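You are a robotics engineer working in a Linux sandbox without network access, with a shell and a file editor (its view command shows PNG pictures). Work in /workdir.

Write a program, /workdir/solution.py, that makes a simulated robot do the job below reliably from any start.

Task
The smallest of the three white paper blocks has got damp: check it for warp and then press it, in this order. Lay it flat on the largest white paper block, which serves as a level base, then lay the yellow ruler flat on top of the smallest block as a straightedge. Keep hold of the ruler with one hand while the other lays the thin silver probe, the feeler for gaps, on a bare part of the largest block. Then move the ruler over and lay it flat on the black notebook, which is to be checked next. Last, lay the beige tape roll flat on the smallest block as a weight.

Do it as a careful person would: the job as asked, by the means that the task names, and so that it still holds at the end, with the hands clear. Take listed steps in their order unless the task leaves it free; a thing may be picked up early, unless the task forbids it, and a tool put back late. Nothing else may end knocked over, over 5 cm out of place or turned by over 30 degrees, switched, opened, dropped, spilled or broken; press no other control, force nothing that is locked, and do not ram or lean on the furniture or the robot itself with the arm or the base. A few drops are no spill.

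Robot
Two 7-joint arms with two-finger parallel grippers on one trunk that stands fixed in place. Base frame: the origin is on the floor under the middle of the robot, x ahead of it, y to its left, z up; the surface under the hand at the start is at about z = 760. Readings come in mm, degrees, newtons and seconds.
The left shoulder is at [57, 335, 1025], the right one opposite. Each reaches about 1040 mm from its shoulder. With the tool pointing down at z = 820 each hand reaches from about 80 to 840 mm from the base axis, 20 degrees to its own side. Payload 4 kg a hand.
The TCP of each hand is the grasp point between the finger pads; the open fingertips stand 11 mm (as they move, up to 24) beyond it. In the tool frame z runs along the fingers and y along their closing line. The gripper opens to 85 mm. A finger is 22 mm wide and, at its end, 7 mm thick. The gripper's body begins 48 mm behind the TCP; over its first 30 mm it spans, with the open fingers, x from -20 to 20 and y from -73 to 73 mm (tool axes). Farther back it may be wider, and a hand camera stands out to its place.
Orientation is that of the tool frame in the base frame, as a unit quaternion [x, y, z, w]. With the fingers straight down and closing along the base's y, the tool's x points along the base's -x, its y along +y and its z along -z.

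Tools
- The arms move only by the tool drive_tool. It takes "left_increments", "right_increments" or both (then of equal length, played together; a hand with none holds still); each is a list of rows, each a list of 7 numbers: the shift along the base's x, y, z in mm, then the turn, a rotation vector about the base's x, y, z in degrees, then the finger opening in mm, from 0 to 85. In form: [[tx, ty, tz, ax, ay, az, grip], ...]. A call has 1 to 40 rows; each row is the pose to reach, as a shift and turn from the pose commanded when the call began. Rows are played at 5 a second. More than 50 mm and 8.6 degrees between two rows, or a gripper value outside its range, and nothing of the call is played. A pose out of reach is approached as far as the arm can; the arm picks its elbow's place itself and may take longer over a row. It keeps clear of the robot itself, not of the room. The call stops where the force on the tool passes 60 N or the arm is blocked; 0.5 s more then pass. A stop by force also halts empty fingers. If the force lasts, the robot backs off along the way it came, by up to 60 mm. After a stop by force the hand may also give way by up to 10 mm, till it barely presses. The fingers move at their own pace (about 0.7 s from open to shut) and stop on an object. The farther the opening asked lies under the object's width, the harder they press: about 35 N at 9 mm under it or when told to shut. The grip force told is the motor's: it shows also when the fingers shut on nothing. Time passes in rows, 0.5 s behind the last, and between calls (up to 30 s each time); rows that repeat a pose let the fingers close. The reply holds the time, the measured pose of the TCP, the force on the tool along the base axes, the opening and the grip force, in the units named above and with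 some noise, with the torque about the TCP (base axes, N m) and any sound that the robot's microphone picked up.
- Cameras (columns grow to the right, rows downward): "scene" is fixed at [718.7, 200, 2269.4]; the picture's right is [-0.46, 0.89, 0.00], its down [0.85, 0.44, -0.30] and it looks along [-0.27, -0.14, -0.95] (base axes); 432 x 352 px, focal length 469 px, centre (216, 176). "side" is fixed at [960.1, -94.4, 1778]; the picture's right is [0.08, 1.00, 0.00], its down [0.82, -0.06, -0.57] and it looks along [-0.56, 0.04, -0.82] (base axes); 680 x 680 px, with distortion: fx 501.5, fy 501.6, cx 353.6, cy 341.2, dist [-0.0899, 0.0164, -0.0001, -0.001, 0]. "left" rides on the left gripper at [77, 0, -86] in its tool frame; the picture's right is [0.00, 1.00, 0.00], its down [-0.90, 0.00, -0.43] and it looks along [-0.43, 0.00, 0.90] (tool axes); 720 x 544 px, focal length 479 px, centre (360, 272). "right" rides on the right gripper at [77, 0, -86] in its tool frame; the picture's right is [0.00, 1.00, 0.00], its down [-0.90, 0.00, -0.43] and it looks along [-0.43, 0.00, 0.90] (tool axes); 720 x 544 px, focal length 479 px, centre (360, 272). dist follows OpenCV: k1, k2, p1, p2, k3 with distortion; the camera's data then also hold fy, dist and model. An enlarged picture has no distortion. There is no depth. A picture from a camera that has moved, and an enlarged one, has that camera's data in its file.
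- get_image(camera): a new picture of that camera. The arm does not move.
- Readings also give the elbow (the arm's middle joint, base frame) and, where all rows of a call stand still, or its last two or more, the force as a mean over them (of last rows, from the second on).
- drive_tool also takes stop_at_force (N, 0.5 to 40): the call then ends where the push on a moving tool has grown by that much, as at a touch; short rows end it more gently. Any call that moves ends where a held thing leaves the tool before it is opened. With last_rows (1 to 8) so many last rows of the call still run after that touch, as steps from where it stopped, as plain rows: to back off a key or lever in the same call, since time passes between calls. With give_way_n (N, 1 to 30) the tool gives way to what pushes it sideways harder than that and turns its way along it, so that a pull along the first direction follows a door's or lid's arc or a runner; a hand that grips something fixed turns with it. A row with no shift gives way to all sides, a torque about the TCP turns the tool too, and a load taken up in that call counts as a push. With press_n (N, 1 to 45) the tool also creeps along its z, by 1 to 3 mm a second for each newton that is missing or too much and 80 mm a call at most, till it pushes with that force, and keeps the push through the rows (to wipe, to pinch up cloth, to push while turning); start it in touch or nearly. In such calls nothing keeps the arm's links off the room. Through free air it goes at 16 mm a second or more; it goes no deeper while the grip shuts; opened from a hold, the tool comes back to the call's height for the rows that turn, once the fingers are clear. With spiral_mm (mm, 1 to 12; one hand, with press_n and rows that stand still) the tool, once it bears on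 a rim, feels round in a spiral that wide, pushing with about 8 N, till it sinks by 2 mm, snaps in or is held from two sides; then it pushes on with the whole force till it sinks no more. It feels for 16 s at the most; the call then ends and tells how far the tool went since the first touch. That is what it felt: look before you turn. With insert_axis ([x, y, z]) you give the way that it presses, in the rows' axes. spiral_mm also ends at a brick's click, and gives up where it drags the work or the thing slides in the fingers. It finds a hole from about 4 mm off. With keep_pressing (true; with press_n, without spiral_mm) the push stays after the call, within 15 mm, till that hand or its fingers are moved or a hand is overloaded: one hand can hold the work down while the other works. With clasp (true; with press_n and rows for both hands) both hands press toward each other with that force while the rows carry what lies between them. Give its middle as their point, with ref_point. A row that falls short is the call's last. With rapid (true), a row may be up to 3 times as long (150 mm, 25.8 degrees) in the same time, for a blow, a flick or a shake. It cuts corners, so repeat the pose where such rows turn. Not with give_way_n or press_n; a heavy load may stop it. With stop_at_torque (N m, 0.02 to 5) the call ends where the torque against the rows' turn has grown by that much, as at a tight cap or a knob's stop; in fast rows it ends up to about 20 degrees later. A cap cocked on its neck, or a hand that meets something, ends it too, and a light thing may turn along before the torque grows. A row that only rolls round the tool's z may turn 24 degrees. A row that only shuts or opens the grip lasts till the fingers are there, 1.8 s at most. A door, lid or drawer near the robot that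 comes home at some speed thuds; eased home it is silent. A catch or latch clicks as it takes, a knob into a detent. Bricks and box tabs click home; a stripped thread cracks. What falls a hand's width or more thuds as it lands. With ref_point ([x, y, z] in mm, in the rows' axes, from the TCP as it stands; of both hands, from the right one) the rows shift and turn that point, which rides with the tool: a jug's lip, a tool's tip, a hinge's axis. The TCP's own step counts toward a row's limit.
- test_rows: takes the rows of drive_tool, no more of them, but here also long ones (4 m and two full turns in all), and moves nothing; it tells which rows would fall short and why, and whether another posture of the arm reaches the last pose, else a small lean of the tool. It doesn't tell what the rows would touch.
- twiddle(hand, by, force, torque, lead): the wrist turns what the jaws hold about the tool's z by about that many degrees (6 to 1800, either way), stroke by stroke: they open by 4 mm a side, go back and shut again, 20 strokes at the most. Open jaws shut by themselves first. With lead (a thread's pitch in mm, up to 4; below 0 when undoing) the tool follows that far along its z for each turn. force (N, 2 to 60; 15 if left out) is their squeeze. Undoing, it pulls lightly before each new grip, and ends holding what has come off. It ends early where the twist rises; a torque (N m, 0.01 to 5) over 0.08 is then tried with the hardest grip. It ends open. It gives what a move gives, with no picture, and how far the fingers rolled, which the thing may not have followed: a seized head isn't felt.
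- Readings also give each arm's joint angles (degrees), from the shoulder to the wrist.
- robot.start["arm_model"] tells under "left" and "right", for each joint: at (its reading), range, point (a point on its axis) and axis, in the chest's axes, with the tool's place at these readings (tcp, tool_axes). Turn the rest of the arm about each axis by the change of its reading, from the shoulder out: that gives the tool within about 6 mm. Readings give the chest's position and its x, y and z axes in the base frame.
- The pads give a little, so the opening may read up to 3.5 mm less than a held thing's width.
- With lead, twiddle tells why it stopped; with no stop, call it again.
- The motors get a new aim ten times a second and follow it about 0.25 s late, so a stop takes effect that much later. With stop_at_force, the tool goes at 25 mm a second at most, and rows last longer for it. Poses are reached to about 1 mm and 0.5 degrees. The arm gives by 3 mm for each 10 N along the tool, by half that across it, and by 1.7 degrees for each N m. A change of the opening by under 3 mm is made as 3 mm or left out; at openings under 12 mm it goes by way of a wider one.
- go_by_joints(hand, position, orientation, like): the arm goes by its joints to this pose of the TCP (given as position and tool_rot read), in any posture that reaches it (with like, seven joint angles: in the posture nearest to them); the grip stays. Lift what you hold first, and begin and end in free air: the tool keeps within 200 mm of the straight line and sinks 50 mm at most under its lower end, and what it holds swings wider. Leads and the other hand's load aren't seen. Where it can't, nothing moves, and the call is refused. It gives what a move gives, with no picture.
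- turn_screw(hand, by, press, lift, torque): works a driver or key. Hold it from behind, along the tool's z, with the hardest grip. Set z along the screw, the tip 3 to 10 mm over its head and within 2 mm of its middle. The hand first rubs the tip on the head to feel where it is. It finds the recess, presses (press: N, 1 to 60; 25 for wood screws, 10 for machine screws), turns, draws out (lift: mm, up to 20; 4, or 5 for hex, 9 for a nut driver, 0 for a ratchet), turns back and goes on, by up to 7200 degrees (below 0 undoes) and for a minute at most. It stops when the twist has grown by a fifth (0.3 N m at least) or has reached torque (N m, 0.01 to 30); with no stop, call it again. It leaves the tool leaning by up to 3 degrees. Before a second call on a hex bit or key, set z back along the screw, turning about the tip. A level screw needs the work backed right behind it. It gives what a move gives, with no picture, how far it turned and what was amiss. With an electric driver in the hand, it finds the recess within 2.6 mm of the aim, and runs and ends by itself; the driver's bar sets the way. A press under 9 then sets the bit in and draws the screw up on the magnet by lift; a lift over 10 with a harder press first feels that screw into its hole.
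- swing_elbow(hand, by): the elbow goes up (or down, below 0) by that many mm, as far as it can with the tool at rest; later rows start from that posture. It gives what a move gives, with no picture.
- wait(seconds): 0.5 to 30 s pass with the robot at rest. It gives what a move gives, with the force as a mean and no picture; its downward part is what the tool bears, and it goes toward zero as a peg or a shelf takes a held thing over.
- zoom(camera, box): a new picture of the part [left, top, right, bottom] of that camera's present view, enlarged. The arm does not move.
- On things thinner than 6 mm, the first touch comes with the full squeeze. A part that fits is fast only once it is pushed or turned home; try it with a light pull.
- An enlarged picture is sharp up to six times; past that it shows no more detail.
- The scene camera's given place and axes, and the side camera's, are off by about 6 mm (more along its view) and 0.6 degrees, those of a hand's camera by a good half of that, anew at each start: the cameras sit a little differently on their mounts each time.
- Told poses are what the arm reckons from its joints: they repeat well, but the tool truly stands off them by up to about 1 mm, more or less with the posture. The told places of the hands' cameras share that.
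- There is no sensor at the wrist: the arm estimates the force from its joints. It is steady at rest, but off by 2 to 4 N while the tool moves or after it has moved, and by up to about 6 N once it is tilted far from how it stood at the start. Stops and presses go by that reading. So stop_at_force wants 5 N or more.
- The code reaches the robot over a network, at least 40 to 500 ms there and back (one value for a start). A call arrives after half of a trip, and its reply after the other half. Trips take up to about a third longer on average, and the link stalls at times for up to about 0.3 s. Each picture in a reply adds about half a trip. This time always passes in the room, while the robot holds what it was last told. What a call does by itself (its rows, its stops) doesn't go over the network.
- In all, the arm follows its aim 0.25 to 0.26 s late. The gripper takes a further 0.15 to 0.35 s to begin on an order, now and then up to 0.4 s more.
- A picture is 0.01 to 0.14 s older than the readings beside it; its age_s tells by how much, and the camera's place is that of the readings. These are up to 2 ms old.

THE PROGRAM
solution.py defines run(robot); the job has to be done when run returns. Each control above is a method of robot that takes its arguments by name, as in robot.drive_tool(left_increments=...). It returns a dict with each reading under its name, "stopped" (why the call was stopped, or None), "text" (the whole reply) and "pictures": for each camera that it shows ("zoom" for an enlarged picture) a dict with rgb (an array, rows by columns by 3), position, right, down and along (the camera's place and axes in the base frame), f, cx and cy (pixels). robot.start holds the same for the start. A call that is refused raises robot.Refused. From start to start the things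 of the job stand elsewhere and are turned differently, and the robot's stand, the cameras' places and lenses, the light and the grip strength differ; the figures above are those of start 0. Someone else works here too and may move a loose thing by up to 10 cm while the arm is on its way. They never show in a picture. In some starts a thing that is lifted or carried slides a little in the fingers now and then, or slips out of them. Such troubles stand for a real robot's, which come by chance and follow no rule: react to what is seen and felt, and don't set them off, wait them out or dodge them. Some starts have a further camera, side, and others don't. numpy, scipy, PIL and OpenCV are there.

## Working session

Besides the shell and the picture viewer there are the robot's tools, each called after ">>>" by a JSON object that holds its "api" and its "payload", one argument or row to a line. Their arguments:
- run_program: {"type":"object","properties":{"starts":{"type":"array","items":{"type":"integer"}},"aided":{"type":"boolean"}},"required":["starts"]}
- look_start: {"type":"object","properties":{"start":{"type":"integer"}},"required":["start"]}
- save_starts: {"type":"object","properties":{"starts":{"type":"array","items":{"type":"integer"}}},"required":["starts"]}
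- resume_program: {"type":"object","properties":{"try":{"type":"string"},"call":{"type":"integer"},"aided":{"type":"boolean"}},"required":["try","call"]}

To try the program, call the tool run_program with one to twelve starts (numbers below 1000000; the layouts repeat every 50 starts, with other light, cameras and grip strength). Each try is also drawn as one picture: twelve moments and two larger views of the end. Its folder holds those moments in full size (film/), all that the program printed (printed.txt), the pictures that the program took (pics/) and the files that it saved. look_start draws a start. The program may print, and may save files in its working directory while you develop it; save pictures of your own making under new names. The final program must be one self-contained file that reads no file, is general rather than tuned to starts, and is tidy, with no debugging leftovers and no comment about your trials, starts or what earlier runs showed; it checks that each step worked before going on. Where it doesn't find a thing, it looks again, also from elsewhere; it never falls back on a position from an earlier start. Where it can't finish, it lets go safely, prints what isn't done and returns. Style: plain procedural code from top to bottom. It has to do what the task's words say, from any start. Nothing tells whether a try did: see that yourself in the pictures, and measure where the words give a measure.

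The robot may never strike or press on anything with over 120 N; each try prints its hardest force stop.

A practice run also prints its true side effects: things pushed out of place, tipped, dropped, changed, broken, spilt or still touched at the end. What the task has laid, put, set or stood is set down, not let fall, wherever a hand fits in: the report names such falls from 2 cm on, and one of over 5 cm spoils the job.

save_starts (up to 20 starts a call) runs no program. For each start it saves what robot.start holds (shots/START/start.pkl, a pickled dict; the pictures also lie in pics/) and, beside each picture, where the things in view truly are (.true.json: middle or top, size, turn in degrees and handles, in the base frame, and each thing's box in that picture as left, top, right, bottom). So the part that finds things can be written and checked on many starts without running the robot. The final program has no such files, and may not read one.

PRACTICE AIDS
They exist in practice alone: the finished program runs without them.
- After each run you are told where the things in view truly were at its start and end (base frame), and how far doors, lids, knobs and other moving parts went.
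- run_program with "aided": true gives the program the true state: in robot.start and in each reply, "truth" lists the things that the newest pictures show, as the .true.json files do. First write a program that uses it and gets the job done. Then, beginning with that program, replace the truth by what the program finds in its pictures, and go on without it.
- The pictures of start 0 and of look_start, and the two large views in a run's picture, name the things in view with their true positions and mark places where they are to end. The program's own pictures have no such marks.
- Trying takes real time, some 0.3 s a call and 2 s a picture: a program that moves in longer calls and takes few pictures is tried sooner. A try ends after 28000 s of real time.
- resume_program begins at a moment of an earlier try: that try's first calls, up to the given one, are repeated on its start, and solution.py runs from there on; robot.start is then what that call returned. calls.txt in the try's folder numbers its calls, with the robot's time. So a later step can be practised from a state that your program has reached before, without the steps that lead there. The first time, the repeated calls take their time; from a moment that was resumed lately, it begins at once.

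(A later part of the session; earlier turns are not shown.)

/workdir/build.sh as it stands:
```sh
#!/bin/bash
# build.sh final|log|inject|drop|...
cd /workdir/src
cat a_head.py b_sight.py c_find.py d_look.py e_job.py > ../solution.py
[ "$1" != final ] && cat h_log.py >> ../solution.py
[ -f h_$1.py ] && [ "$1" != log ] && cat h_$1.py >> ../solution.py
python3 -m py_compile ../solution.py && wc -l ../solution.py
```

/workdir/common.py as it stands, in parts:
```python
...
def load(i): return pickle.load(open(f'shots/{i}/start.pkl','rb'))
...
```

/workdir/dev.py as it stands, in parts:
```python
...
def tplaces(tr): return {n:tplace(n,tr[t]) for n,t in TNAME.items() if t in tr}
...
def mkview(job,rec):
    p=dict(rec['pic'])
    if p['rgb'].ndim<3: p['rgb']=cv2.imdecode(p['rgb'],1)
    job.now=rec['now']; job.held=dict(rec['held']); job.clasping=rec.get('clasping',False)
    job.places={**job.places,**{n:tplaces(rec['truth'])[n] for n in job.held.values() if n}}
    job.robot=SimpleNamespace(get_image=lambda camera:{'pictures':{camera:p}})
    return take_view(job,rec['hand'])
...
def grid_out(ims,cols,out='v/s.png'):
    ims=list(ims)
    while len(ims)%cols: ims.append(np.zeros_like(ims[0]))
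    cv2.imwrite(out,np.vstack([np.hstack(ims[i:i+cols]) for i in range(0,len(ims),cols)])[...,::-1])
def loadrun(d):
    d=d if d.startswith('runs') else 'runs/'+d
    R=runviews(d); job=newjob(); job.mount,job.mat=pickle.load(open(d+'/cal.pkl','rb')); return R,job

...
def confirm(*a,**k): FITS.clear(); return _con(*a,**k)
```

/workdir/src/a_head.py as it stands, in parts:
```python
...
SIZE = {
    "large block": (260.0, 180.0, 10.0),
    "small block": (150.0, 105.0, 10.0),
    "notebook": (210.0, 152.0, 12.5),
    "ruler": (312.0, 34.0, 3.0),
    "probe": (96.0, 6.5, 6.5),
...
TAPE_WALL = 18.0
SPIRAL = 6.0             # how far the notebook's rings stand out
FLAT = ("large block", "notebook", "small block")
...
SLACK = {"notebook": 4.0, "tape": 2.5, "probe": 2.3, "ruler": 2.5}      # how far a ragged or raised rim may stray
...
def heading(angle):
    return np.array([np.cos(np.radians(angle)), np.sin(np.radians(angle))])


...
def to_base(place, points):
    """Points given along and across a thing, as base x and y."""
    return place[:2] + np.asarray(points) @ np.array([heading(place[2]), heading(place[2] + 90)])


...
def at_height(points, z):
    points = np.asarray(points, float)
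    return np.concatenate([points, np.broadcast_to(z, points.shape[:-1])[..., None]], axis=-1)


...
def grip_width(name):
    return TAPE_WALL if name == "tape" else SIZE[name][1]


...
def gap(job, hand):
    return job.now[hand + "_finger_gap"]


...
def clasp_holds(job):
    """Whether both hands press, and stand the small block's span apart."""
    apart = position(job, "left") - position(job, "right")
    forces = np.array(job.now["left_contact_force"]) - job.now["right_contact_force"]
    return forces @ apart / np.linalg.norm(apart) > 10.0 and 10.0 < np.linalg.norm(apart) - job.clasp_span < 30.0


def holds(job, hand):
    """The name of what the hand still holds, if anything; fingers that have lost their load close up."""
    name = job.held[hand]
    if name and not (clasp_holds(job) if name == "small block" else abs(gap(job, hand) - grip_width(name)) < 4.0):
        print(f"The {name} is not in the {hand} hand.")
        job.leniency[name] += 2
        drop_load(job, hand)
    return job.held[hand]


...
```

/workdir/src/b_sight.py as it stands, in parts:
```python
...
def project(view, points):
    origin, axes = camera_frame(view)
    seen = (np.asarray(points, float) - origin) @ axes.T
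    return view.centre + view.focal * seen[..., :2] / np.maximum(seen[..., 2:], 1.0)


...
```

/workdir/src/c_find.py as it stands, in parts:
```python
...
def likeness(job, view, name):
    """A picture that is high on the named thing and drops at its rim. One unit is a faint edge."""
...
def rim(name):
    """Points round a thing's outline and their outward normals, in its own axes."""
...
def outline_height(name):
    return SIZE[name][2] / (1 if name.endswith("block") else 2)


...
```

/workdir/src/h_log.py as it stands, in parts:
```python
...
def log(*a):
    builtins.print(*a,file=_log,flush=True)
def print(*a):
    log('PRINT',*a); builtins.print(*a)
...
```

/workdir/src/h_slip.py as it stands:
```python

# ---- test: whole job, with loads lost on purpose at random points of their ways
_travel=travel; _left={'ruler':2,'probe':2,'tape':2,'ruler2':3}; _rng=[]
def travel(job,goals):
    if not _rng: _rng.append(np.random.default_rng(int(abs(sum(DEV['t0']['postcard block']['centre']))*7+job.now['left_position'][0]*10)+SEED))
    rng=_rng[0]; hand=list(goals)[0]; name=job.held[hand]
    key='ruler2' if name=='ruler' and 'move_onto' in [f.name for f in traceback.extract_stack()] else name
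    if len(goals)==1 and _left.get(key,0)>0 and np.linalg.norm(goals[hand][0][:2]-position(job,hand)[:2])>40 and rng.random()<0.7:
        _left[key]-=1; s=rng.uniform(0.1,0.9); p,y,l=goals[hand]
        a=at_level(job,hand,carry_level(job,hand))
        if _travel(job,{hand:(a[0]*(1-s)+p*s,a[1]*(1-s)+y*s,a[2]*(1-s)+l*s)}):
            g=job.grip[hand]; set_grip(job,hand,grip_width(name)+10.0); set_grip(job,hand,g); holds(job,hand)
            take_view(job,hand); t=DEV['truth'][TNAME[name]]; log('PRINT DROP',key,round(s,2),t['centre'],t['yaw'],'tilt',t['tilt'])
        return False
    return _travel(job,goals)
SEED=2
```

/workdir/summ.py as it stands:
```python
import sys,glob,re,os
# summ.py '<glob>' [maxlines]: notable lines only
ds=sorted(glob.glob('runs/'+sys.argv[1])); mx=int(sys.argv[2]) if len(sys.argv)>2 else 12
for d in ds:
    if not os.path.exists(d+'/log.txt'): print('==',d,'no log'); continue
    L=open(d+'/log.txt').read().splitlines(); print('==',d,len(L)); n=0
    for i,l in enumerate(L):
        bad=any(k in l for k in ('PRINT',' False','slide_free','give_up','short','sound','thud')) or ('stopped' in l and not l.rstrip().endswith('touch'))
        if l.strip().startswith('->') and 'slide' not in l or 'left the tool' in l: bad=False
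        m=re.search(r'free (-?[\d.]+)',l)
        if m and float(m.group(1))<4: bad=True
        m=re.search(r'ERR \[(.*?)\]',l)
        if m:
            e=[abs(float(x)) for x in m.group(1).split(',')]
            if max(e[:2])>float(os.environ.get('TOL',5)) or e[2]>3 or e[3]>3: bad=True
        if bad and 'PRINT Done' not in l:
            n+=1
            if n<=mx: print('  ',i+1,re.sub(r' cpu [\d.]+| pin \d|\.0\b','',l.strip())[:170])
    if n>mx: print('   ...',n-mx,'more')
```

View /workdir/v/s.png

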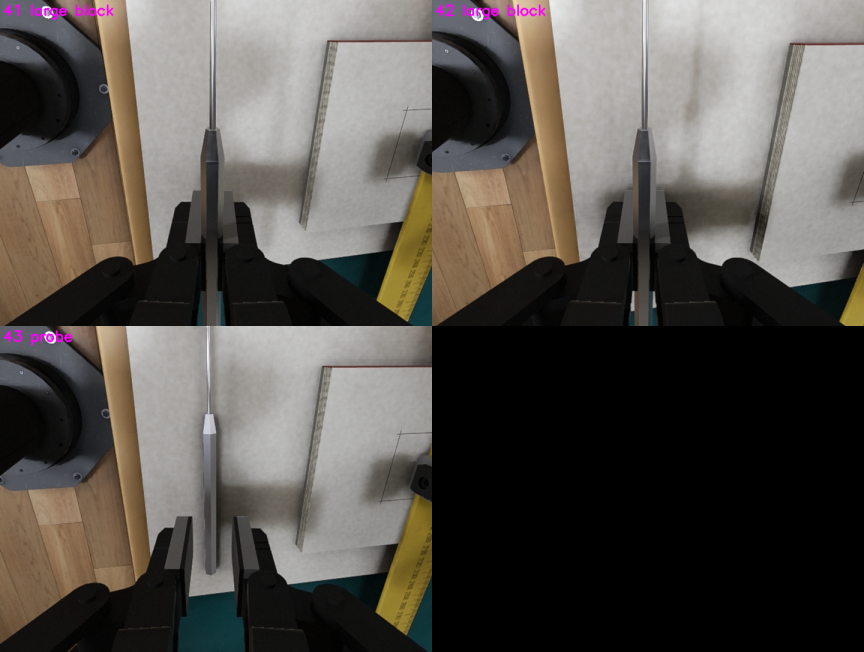

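```bash
cd /workdir && python3 - <<'EOF'
import glob,re
rows=[]
for d in sorted(glob.glob('runs/0[12]*')):
    try: L=open(d+'/log.txt').read().splitlines()
    except: continue
    tcp=None; gap=None; ep=None
    for l in L:
        m=re.search(r't([\d.]+) (\w+) .*\|r \[(.*?), (.*?), (.*?)\] .*? g([\d.]+)',l)
        if m:
            who=m.group(2); tcp=float(m.group(5)); gap=float(m.group(6))
            if ep is not None and 4<gap<9: ep['g'].append(gap)
            if who=='set_grip' and 4<gap<9: ep=dict(d=d[5:],g=[gap],dz=[],tilt=[]); rows.append(ep)
            elif not 4<gap<9: ep=None
        m=re.search(r'>> stirring probe \[(.*?), (.*?), (.*?)\] (\S+) tilt (\S+)',l)
        if m and ep is not None: ep['dz'].append(round(float(m.group(3))-tcp+24)); ep['tilt'].append(int(float(m.group(5))))
print(len(rows))
import collections
print(collections.Counter((r['g'][0]>6.8,max(r['dz']+[0])>10) for r in rows))
for r in rows:
    if max(r['dz']+[0])>10 or r['g'][0]>6.8: print(r['d'],r['g'][:1],r['g'][-1:],r['dz'],r['tilt'])
EOF
```

```text
161
Counter({(False, False): 103, (True, False): 53, (False, True): 4, (True, True): 1})
010_start25 [6.5] [6.5] [28, 28, 28, 28, 28] [30, 30, 40, 40, 40]
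014_start54 [7.1] [7.1] [3, 3, 2, 3, 3] [31, 31, 31, 40, 41]
014_start63 [7.1] [7.1] [3, 3, 3, 3] [151, 151, 161, 161]
014_start63 [7.1] [7.1] [3, 2, 3, 3] [151, 151, 161, 161]
014_start63 [7.1] [7.1] [3, 3, 3, 3, 3] [149, 149, 148, 159, 159]
015_start65 [7.2] [6.0] [3, 5, 5, 6, 6, 6] [153, 176, 177, 169, 169, 169]
016_start59 [7.2] [7.2] [3, 3, 3, 3, 4] [30, 31, 40, 40, 40]
016_start59 [7.2] [7.2] [3, 4, 4, 4, 4, 3] [29, 29, 29, 39, 39, 39]
016_start66 [6.4] [6.1] [4, 3, 3, 4, 3, 30, 3, 3, 4, 3, 3, 3] [1, 1, 3, 4, 3, 1, 1, 1, 1, 1, 1, 1]
016_start70 [7.2] [7.2] [3, 3, 3] [30, 30, 30]
016_start70 [7.2] [6.5] [3, 2, 3, 4, 4] [152, 154, 154, 174, 174]
018_start66 [7.2] [7.2] [3, 3, 3, 3, 4, 4, 4] [30, 30, 29, 35, 34, 34, 34]
018_start75 [7.2] [7.2] [4, 3, 3, 4, 4] [90, 91, 81, 82, 81]
018_start77 [7.1] [7.1] [3, 3, 3, 3, 3, 3, 3] [28, 28, 28, 28, 33, 37, 37]
018_start79 [7.2] [7.2] [4, 2, 3, 3, 4, 4, 3] [31, 31, 31, 36, 41, 41, 41]
020_start112 [7.0] [7.0] [3, 2, 4, 3] [29, 27, 16, 16]
020_start118 [7.1] [7.1] [3, 3, 4, 4, 3] [29, 29, 29, 19, 18]
021_start70 [7.2] [7.2] [3, 3, 3, 3, 3, 3, 3] [30, 29, 28, 32, 37, 37, 36]
022_start121 [7.2] [7.2] [3, 2, 3] [89, 89, 89]
022_start121 [7.2] [7.2] [2, 3] [90, 90]
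022_start121 [7.2] [7.2] [3, 3] [90, 90]
022_start121 [7.2] [7.2] [2, 3, 3, 3, 4] [149, 149, 159, 160, 160]
022_start122 [7.2] [7.2] [3, 2] [32, 32]
022_start122 [7.2] [7.2] [3, 3, 2, 4] [31, 31, 31, 31]
022_start123 [7.3] [7.3] [3, 4] [90, 90]
022_start123 [7.3] [6.3] [1, 1, 1] [57, 57, 57]
022_start124 [7.2] [7.2] [3, 3] [30, 29]
022_start124 [7.2] [7.2] [3, 2, 3, 3, 3, 3] [152, 152, 148, 143, 143, 143]
022_start125 [7.0] [6.1] [5, 5, -10] [39, 39, 91]
022_start125 [6.7] [6.1] [26, 25, 25, 25, 25, 25, 26] [82, 82, 82, 61, 51, 51, 52]
022_start126 [7.1] [7.1] [3, 3] [30, 30]
022_start126 [7.1] [7.1] [3, 4, 3] [32, 32, 32]
022_start126 [7.1] [7.1] [3, 3, 3, 4] [148, 148, 147, 147]
023_start122 [7.2] [7.2] [4, 3] [29, 29]
023_start122 [7.2] [6.4] [3, 3, 3, 3, 3, 3, 3, 3] [40, 40, 40, 41, 55, 67, 68, 68]
023_start123 [7.3] [7.3] [3, 2, 3] [29, 29, 30]
023_start123 [7.3] [7.3] [3, 3, 3, 3] [90, 90, 80, 80]
023_start126 [7.1] [7.1] [3, 3, 3, 3] [30, 30, 40, 40]
023_start127 [6.9] [6.9] [] []
023_start128 [7.1] [7.1] [3, 3, 3, 3, 3, 2] [90, 91, 86, 80, 81, 81]
024_start128 [7.1] [7.1] [3, 3, 2, 3, 3, 3] [89, 89, 89, 99, 99, 99]
024_start150 [7.0] [7.0] [2, 2, 3, 3] [90, 90, 100, 100]
024_start151 [7.2] [7.2] [3, 3, 3] [150, 150, 148]
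024_start151 [7.2] [7.2] [3, 3, 3, 3, 3] [33, 33, 33, 24, 24]
024_start152 [7.2] [7.2] [3, 4, 3] [91, 91, 94]
024_start152 [7.2] [7.2] [3, 4] [90, 90]
024_start152 [7.2] [6.0] [4, 6, 6, 7] [151, 180, 170, 170]
024_start153 [7.2] [7.2] [3, 3] [89, 88]
024_start153 [7.2] [7.2] [3, 3, 3, 3, 3] [28, 28, 28, 38, 38]
024_start154 [7.2] [7.2] [3, 2, 3, 3] [32, 32, 32, 29]
024_start154 [7.2] [7.2] [2, 2, 3, 3] [90, 90, 80, 80]
024_start155 [6.5] [6.5] [20, 19, 20] [23, 23, 20]
024_start155 [7.3] [7.3] [4, 3] [30, 30]
024_start155 [7.3] [5.7] [3, 2, 4, 32, 33] [90, 90, 90, 130, 130]
024_start156 [7.1] [7.1] [3, 3, 3, 4] [29, 29, 29, 28]
024_start156 [7.1] [7.1] [3, 3, 3, 3, 3, 3] [30, 30, 31, 20, 21, 20]
024_start157 [7.2] [7.2] [3, 3, 4] [149, 149, 157]
024_start157 [7.2] [7.2] [3, 3, 3, 4, 3] [149, 149, 149, 159, 159]
```

```bash
cd /workdir && python3 - <<'EOF'
def sub(f,a,b):
    s=open(f).read(); assert s.count(a)==1,(f,a,s.count(a)); open(f,'w').write(s.replace(a,b))
f='src/a_head.py'
sub(f,'''def holds(job, hand):
    """The name of what the hand still holds, if anything; fingers that have lost their load close up."""
    name = job.held[hand]
    if name and not (clasp_holds(job) if name == "small block" else abs(gap(job, hand) - grip_width(name)) < 4.0):
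''','''def pinch_holds(job, hand):
    """Whether the fingers stand the load's width apart. A tape roll that is taken askew seems thicker."""
    name = job.held[hand]
    return -4.0 < gap(job, hand) - grip_width(name) < (9.0 if name == "tape" else 4.0)


def holds(job, hand):
    """The name of what the hand still holds, if anything."""
    name = job.held[hand]
    if name and not (clasp_holds(job) if name == "small block" else pinch_holds(job, hand)):
''')
EOF
python3 summ.py '024_start15[034]' 60 | grep -v "is not in the\|slide_free\|DROP" | cut -c1-175 | head -60; grep -n -B8 "small block is not under the tape" runs/024_start150/log.txt | cut -c1-170
```

```text
== runs/024_start150 472
   42 confirm large block True [414.9, 61.7, 175.5, 760] ERR [-54.1, 4.7, 0.5, 0] seen 0.20 agree 1.00 worst 1.00 at [415, 62, 176, 760]
   54 confirm large block False [414.9, 61.7, 175.5, 760] ERR [-54.1, 4.7, 0.5, 0] seen 0.74 agree 0.73 worst 0.04 at [414, 64, 176, 760]
   170 recognise ruler True [517.5, 190.1, 89, 772.9] ERR [-0.5, -5.9, 1, 0.3] seen 1.00 agree 0.99 worst 0.88 at [518, 190, 89, 773]
   175 confirm ruler True [517.6, 190.1, 87.5, 772.9] ERR [-0.4, -5.9, -0.5, 0.3] seen 0.56 agree 0.99 worst 0.98 at [518, 190, 88, 773]
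   179 confirm ruler True [518.7, 190.1, 86.8, 772.9] ERR [0.7, -5.9, -1.2, 0.3] seen 0.13 agree 1.00 worst 1.00 at [519, 190, 87, 773]
   200 recognise ruler True [516.7, 115, 88.8, 778.9] ERR [-0.3, -7, 1.8, 0.3] seen 1.00 agree 1.00 worst 0.97 at [517, 115, 89, 779]
   205 confirm ruler True [516.9, 115, 86, 778.3] ERR [-0.1, -7, -1, -0.3] seen 0.48 agree 0.86 worst 0.75 at [517, 115, 86, 778]
   209 confirm ruler True [516.5, 115, 87.9, 778.8] ERR [-0.5, -7, 0.9, 0.2] seen 0.15 agree 1.00 worst 0.99 at [517, 115, 88, 779]
   316 confirm notebook False [382.5, 488.4, 91.5, 760] ERR [3.5, -4.6, 0.5, 0] seen 0.26 agree 0.60 worst 0.20 at [379, 488, 92, 760]
   317 PRINT The notebook is not under the ruler as it should be.
   356 confirm notebook False [381.8, 493.1, 91.5, 760] ERR [2.8, 0.1, 0.5, 0] seen 0.25 agree 0.64 worst 0.30 at [379, 493, 92, 760]
   357 PRINT The notebook is not under the ruler as it should be.
   362 recognise notebook False [381.8, 493.1, 91.5, 760] ERR [2.8, 0.1, 0.5, 0] seen 0.08 agree 0.82 worst 0.82 at [327, 428, 91, 760]
   366 recognise notebook False [381.8, 493.1, 91.5, 760] ERR [2.8, 0.1, 0.5, 0] seen 0.24 agree 0.85 worst 0.73 at [377, 595, 94, 760]
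   420 confirm small block False [511.8, 56.7, -3.9, 770] ERR [0.8, 1.7, 0.1, 0] seen 0.22 agree 0.82 worst 0.00 at [512, 56, -4, 770]
   421 PRINT The small block is not under the tape as it should be.
== runs/024_start153 634
   20 recognise probe False None ERR None seen 0.54 agree 0.97 worst 0.96 at [644, -379, 90, 760]
   25 recognise probe False None ERR None seen 1.00 agree 0.76 worst 0.50 at [643, -335, 271, 760]
   41 PRINT A hand met something beside the small block.
== runs/024_start154 424
   81 grip ruler mid [-0.  -1.5] turn 0 open 42 free 2
   293 confirm notebook False [493.2, 367.7, 90.1, 760] ERR [3.2, -2.3, 0.1, 0] seen 0.15 agree 0.80 worst 0.20 at [491, 368, 90, 760]
   294 PRINT The notebook is not under the ruler as it should be.
413-  -> try_pinch True
414-lay_on right small block
415-    214 t334.9 lay_on |r [438.4, -246.2, 834.8] y-40 F[-1.2, 0.7, -0.7] g18.7 j98 
416-        >> masking tape [467.0, -212.0, 818.0] 104.0 tilt 0
417-    215 t337.8 lay_on |r [481.5, 20.8, 835.6] y-40 F[0.1, 0.0, -1.2] g18.7 j78 
418-        >> masking tape [511.0, 56.0, 819.0] 104.0 tilt 1
419-    view 68 right still_there small block
420-   confirm small block False [511.8, 56.7, -3.9, 770.0] ERR [0.8, 1.7, 0.1, 0.0] cpu 0.0 seen 0.22 agree 0.82 worst 0.00 pin 0 at [512.0, 56.0, -4.0, 770.0]
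421:PRINT The small block is not under the tape as it should be.
```

```bash
cd /workdir && export OMP_NUM_THREADS=1 && grep -B1 "confirm notebook False" runs/024_start15[04]/log.txt | grep view; sed -n '18,34p' runs/024_start153/log.txt | cut -c1-170; cat > t_show.py <<'EOF'
import sys
from dev import *
ims=[]
for a in sys.argv[1:]:
    d,v=a.split(':'); R,job=loadrun(d); v=int(v)
    c=[c for c in pickle.load(open('runs/'+d+'/calls.pkl','rb')) if c['views'][-1]==v][0]
    job.places={k:x.copy() for k,x in c['before'].items()}; V=[mkview(job,R[k]) for k in c['views']]; job.places={k:x.copy() for k,x in c['before'].items()}
    n=c['name']
    (confirm if c['fn']=='confirm' else recognise)(job,n,V,*c['args'],**c['kw']); f=max(FITS,key=lambda f:f.agree**2*min(f.seen,.8)); view=V[-1]
    im=view.rgb.astype(np.uint8).copy(); pts,nr=rim(n)
    for p,sh,ag in zip(project(view,at_height(to_base(f.place,pts+nr*2),f.place[3]+outline_height(n))),f.S[-1],f.A[-1]):
        if np.abs(p).max()<3000: cv2.circle(im,p.astype(int).tolist(),3,(0,255,0) if ag else (255,0,0) if sh else (0,0,255),-1)
    L=cv2.cvtColor(cv2.normalize(view.likeness[n.split()[-1]],None,0,255,cv2.NORM_MINMAX).astype(np.uint8),cv2.COLOR_GRAY2RGB)
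    ims.append(cv2.resize(np.hstack([im,L]),None,fx=.45,fy=.45,interpolation=cv2.INTER_AREA)); print(a,n,f.seen,f.agree,f.worst)
grid_out(ims,2)
EOF
```

```text
runs/024_start150/log.txt-    view 52 left still_there notebook
runs/024_start150/log.txt-    view 58 left still_there notebook
runs/024_start154/log.txt-    view 45 left still_there notebook
   recognise notebook True [481.2, 644.4, 3.1, 760.0] ERR [0.2, -2.6, 0.1, 0.0] cpu 2.1 seen 1.00 agree 0.98 worst 0.96 pin 1 at [481.0, 644.0, 3.0, 760.0]
   recognise ruler True [526.2, 438.6, 37.9, 760.0] ERR [-0.8, 0.6, -0.1, 0.4] cpu 2.4 seen 1.00 agree 1.00 worst 1.00 pin 1 at [526.0, 439.0, 38.0, 760.0]
   recognise probe False None ERR None cpu 5.0 seen 0.54 agree 0.97 worst 0.96 pin 0 at [644.0, -379.0, 90.0, 760.0]
   recognise tape True [497.1, -342.6, 0.0, 760.0] ERR [1.1, -0.6, 0.0, 0.4] cpu 0.8 seen 1.00 agree 0.99 worst 0.99 pin 1 at [497.0, -343.0, 0.0, 760.0]
find right probe
    13 t38.9 find |r [593.9, -366.9, 1104.6] y-14 F[-0.2, 1.4, -0.7] g85.2 j149 
    view 8 right find probe
   recognise probe False None ERR None cpu 1.1 seen 1.00 agree 0.76 worst 0.50 pin 0 at [643.0, -335.0, 271.0, 760.0]
    15 t44.6 find |r [647.6, -325.9, 1103.5] y-94 F[0.0, 0.6, 1.3] g85.2 j74 
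    view 9 right find probe
   recognise probe True [644.1, -380.1, 89.4, 760.0] ERR [1.4, -2.1, 0.4, -0.4] cpu 1.1 seen 1.00 agree 0.99 worst 0.99 pin 0 at [644.0, -380.0, 89.0, 760.0]
    17 t48.9 park |r [440.0, -460.0, 980.8] y-45 F[0.4, 0.6, 1.8] g85.2 j126 
   grip small block mid [-0.  0.] turn 90.0 open None free 54.8
try_clasp
    18 t53.7 try_clasp |l [563.7, -105.1, 852.3] y10 F[-0.3, 0.2, -0.7] g0.0 j114 |r [588.3, -245.1, 849.3] y10 F[-0.1, -0.8, 2.2] g0.0 j155 
    view 10 left still_there small block
    view 11 right still_there small block
```

```bash
cd /workdir && export OMP_NUM_THREADS=1 && timeout 200 python3 t_show.py 024_start150:52 024_start154:45 024_start150:68 024_start153:8
```

```text
024_start150:52 notebook 0.2605633802816901 0.5982878556351542 0.1952751728207188
024_start154:45 notebook 0.14788732394366197 0.8040338367719505 0.20461645160823555
024_start150:68 small block 0.22448979591836735 0.8158955018512899 0.0
024_start153:8 probe 1.0 0.7644793362120256 0.49960409449918486
```

View /workdir/v/s.png

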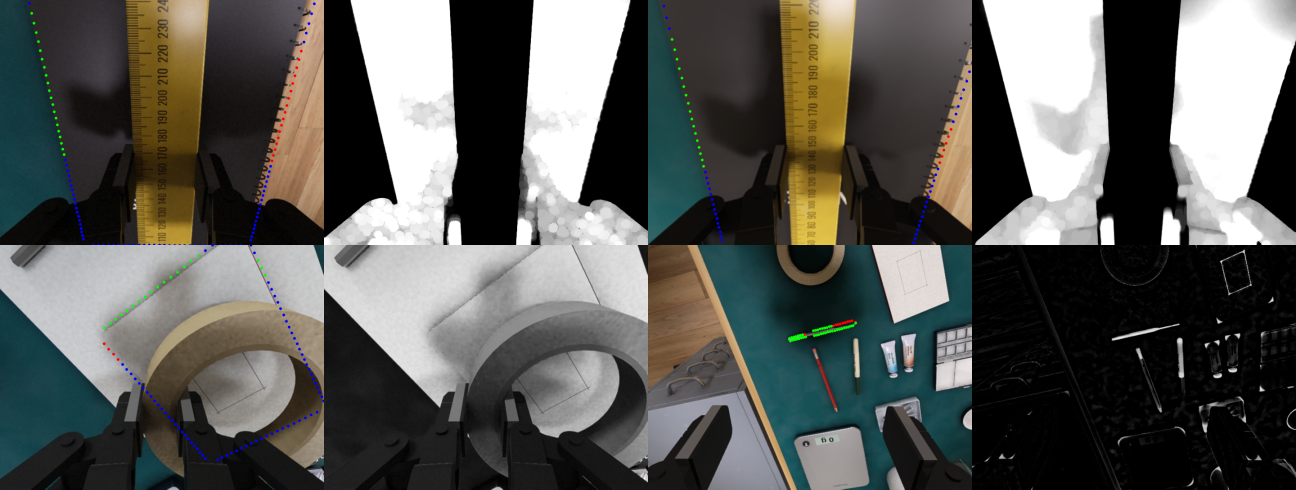

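```bash
cd /workdir && export OMP_NUM_THREADS=1 && cat > t_nb2.py <<'EOF'
import sys
from dev import *
from multiprocessing import Pool
cv2.setNumThreads(1)
VAR=[(152,4.0),(150,4.0),(149,4.0),(148,4.0),(150,4.5),(149,4.5)]
def one(d):
    if not os.path.exists(d+'/calls.pkl'): return []
    R,job=loadrun(d); out=[]; rng=np.random.default_rng(0)
    for c in pickle.load(open(d+'/calls.pkl','rb')):
        if c['fn']!='confirm' or c['name']!='notebook': continue
        r=R[c['views'][-1]]; T=tplaces(r['truth'])
        if np.linalg.norm((c['before']['notebook']-T['notebook'])[:2])>8: continue
        job.places={k:x.copy() for k,x in c['before'].items()}; V=[mkview(job,R[i]) for i in c['views']]; job.places={k:x.copy() for k,x in c['before'].items()}; t=T['notebook'].copy(); t[3]=760
        g=c['before']['notebook'].copy(); N=[t+[*(rng.uniform(30,90)*heading(t[2]+a+rng.normal(0,4))),rng.normal(0,1.5),0] for a in (45,90,225,270)]
        res={}
        for k in VAR:
            SIZE['notebook']=(210.0,float(k[0]),12.5); SLACK['notebook']=k[1]
            job.places['notebook']=g.copy(); ok=confirm(job,'notebook',V); f=job.fits[0]; e=np.linalg.norm((f.place-t)[:2]); a=f.agree; neg=0
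            for n in N:
                job.places['notebook']=n.copy(); neg+=bool(confirm(job,'notebook',V))
            res[k]=(ok,a,e,neg)
        out.append((d[5:],c['views'][0],res))
    return out
if __name__=='__main__':
    with Pool(2) as p: O=sum(p.map(one,sorted(sum((glob.glob('runs/'+g) for g in sys.argv[1:]),[]))),[])
    for k in O[0][2]:
        A=np.array([o[2][k] for o in O],float)
        print(k,len(O),'pass',A[:,0].sum(),'agree pct',np.round(np.percentile(A[:,1],[0,2,5,10,50]),2),'err',np.round(np.percentile(A[:,2],[50,90,100]),1),'false',A[:,3].sum(),[(o[0],o[1]) for o in O if not o[2][k][0]][:6])
EOF
timeout 570 python3 t_nb2.py '01[4-9]_*' '02[0-4]_*'
```

```text
(152, 4.0) 245 pass 222.0 agree pct [0.   0.6  0.68 0.81 1.  ] err [3.3 4.8 7.9] false 6.0 [('015_start66', 30), ('018_start100', 38), ('018_start75', 37), ('018_start75', 45), ('018_start75', 46), ('018_start78', 30)]
(150, 4.0) 245 pass 241.0 agree pct [0.46 0.9  0.97 1.   1.  ] err [3.3 4.4 6.8] false 7.0 [('019_start108', 29), ('019_start108', 37), ('020_start119', 32), ('024_start150', 63)]
(149, 4.0) 245 pass 242.0 agree pct [0.51 0.91 0.98 1.   1.  ] err [3.3 4.4 6.6] false 7.0 [('019_start108', 29), ('019_start108', 37), ('020_start119', 32)]
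(148, 4.0) 245 pass 242.0 agree pct [0.54 0.9  0.98 0.99 1.  ] err [3.3 4.4 6.3] false 8.0 [('019_start108', 29), ('019_start108', 37), ('020_start119', 32)]
(150, 4.5) 245 pass 242.0 agree pct [0.46 0.9  0.97 1.   1.  ] err [3.3 4.4 6.8] false 5.0 [('019_start108', 29), ('019_start108', 37), ('020_start119', 32)]
(149, 4.5) 245 pass 242.0 agree pct [0.53 0.9  0.98 1.   1.  ] err [3.3 4.4 6.6] false 6.0 [('019_start108', 29), ('019_start108', 37), ('020_start119', 32)]
```

```bash
cd /workdir && export OMP_NUM_THREADS=1 && sed -i 's/"notebook": (210.0, 152.0, 12.5)/"notebook": (210.0, 149.0, 12.5)/; s/^SPIRAL = 6.0 /SPIRAL = 7.0 /' src/a_head.py && sed -i 's/SEED=2/SEED=3/' src/h_slip.py && ./build.sh slip && (timeout 1500 python3 t_survey.py '0[12][0-9]_*' notebook > v/survey.log 2>&1 &)
```

```text
1470 ../solution.py
```

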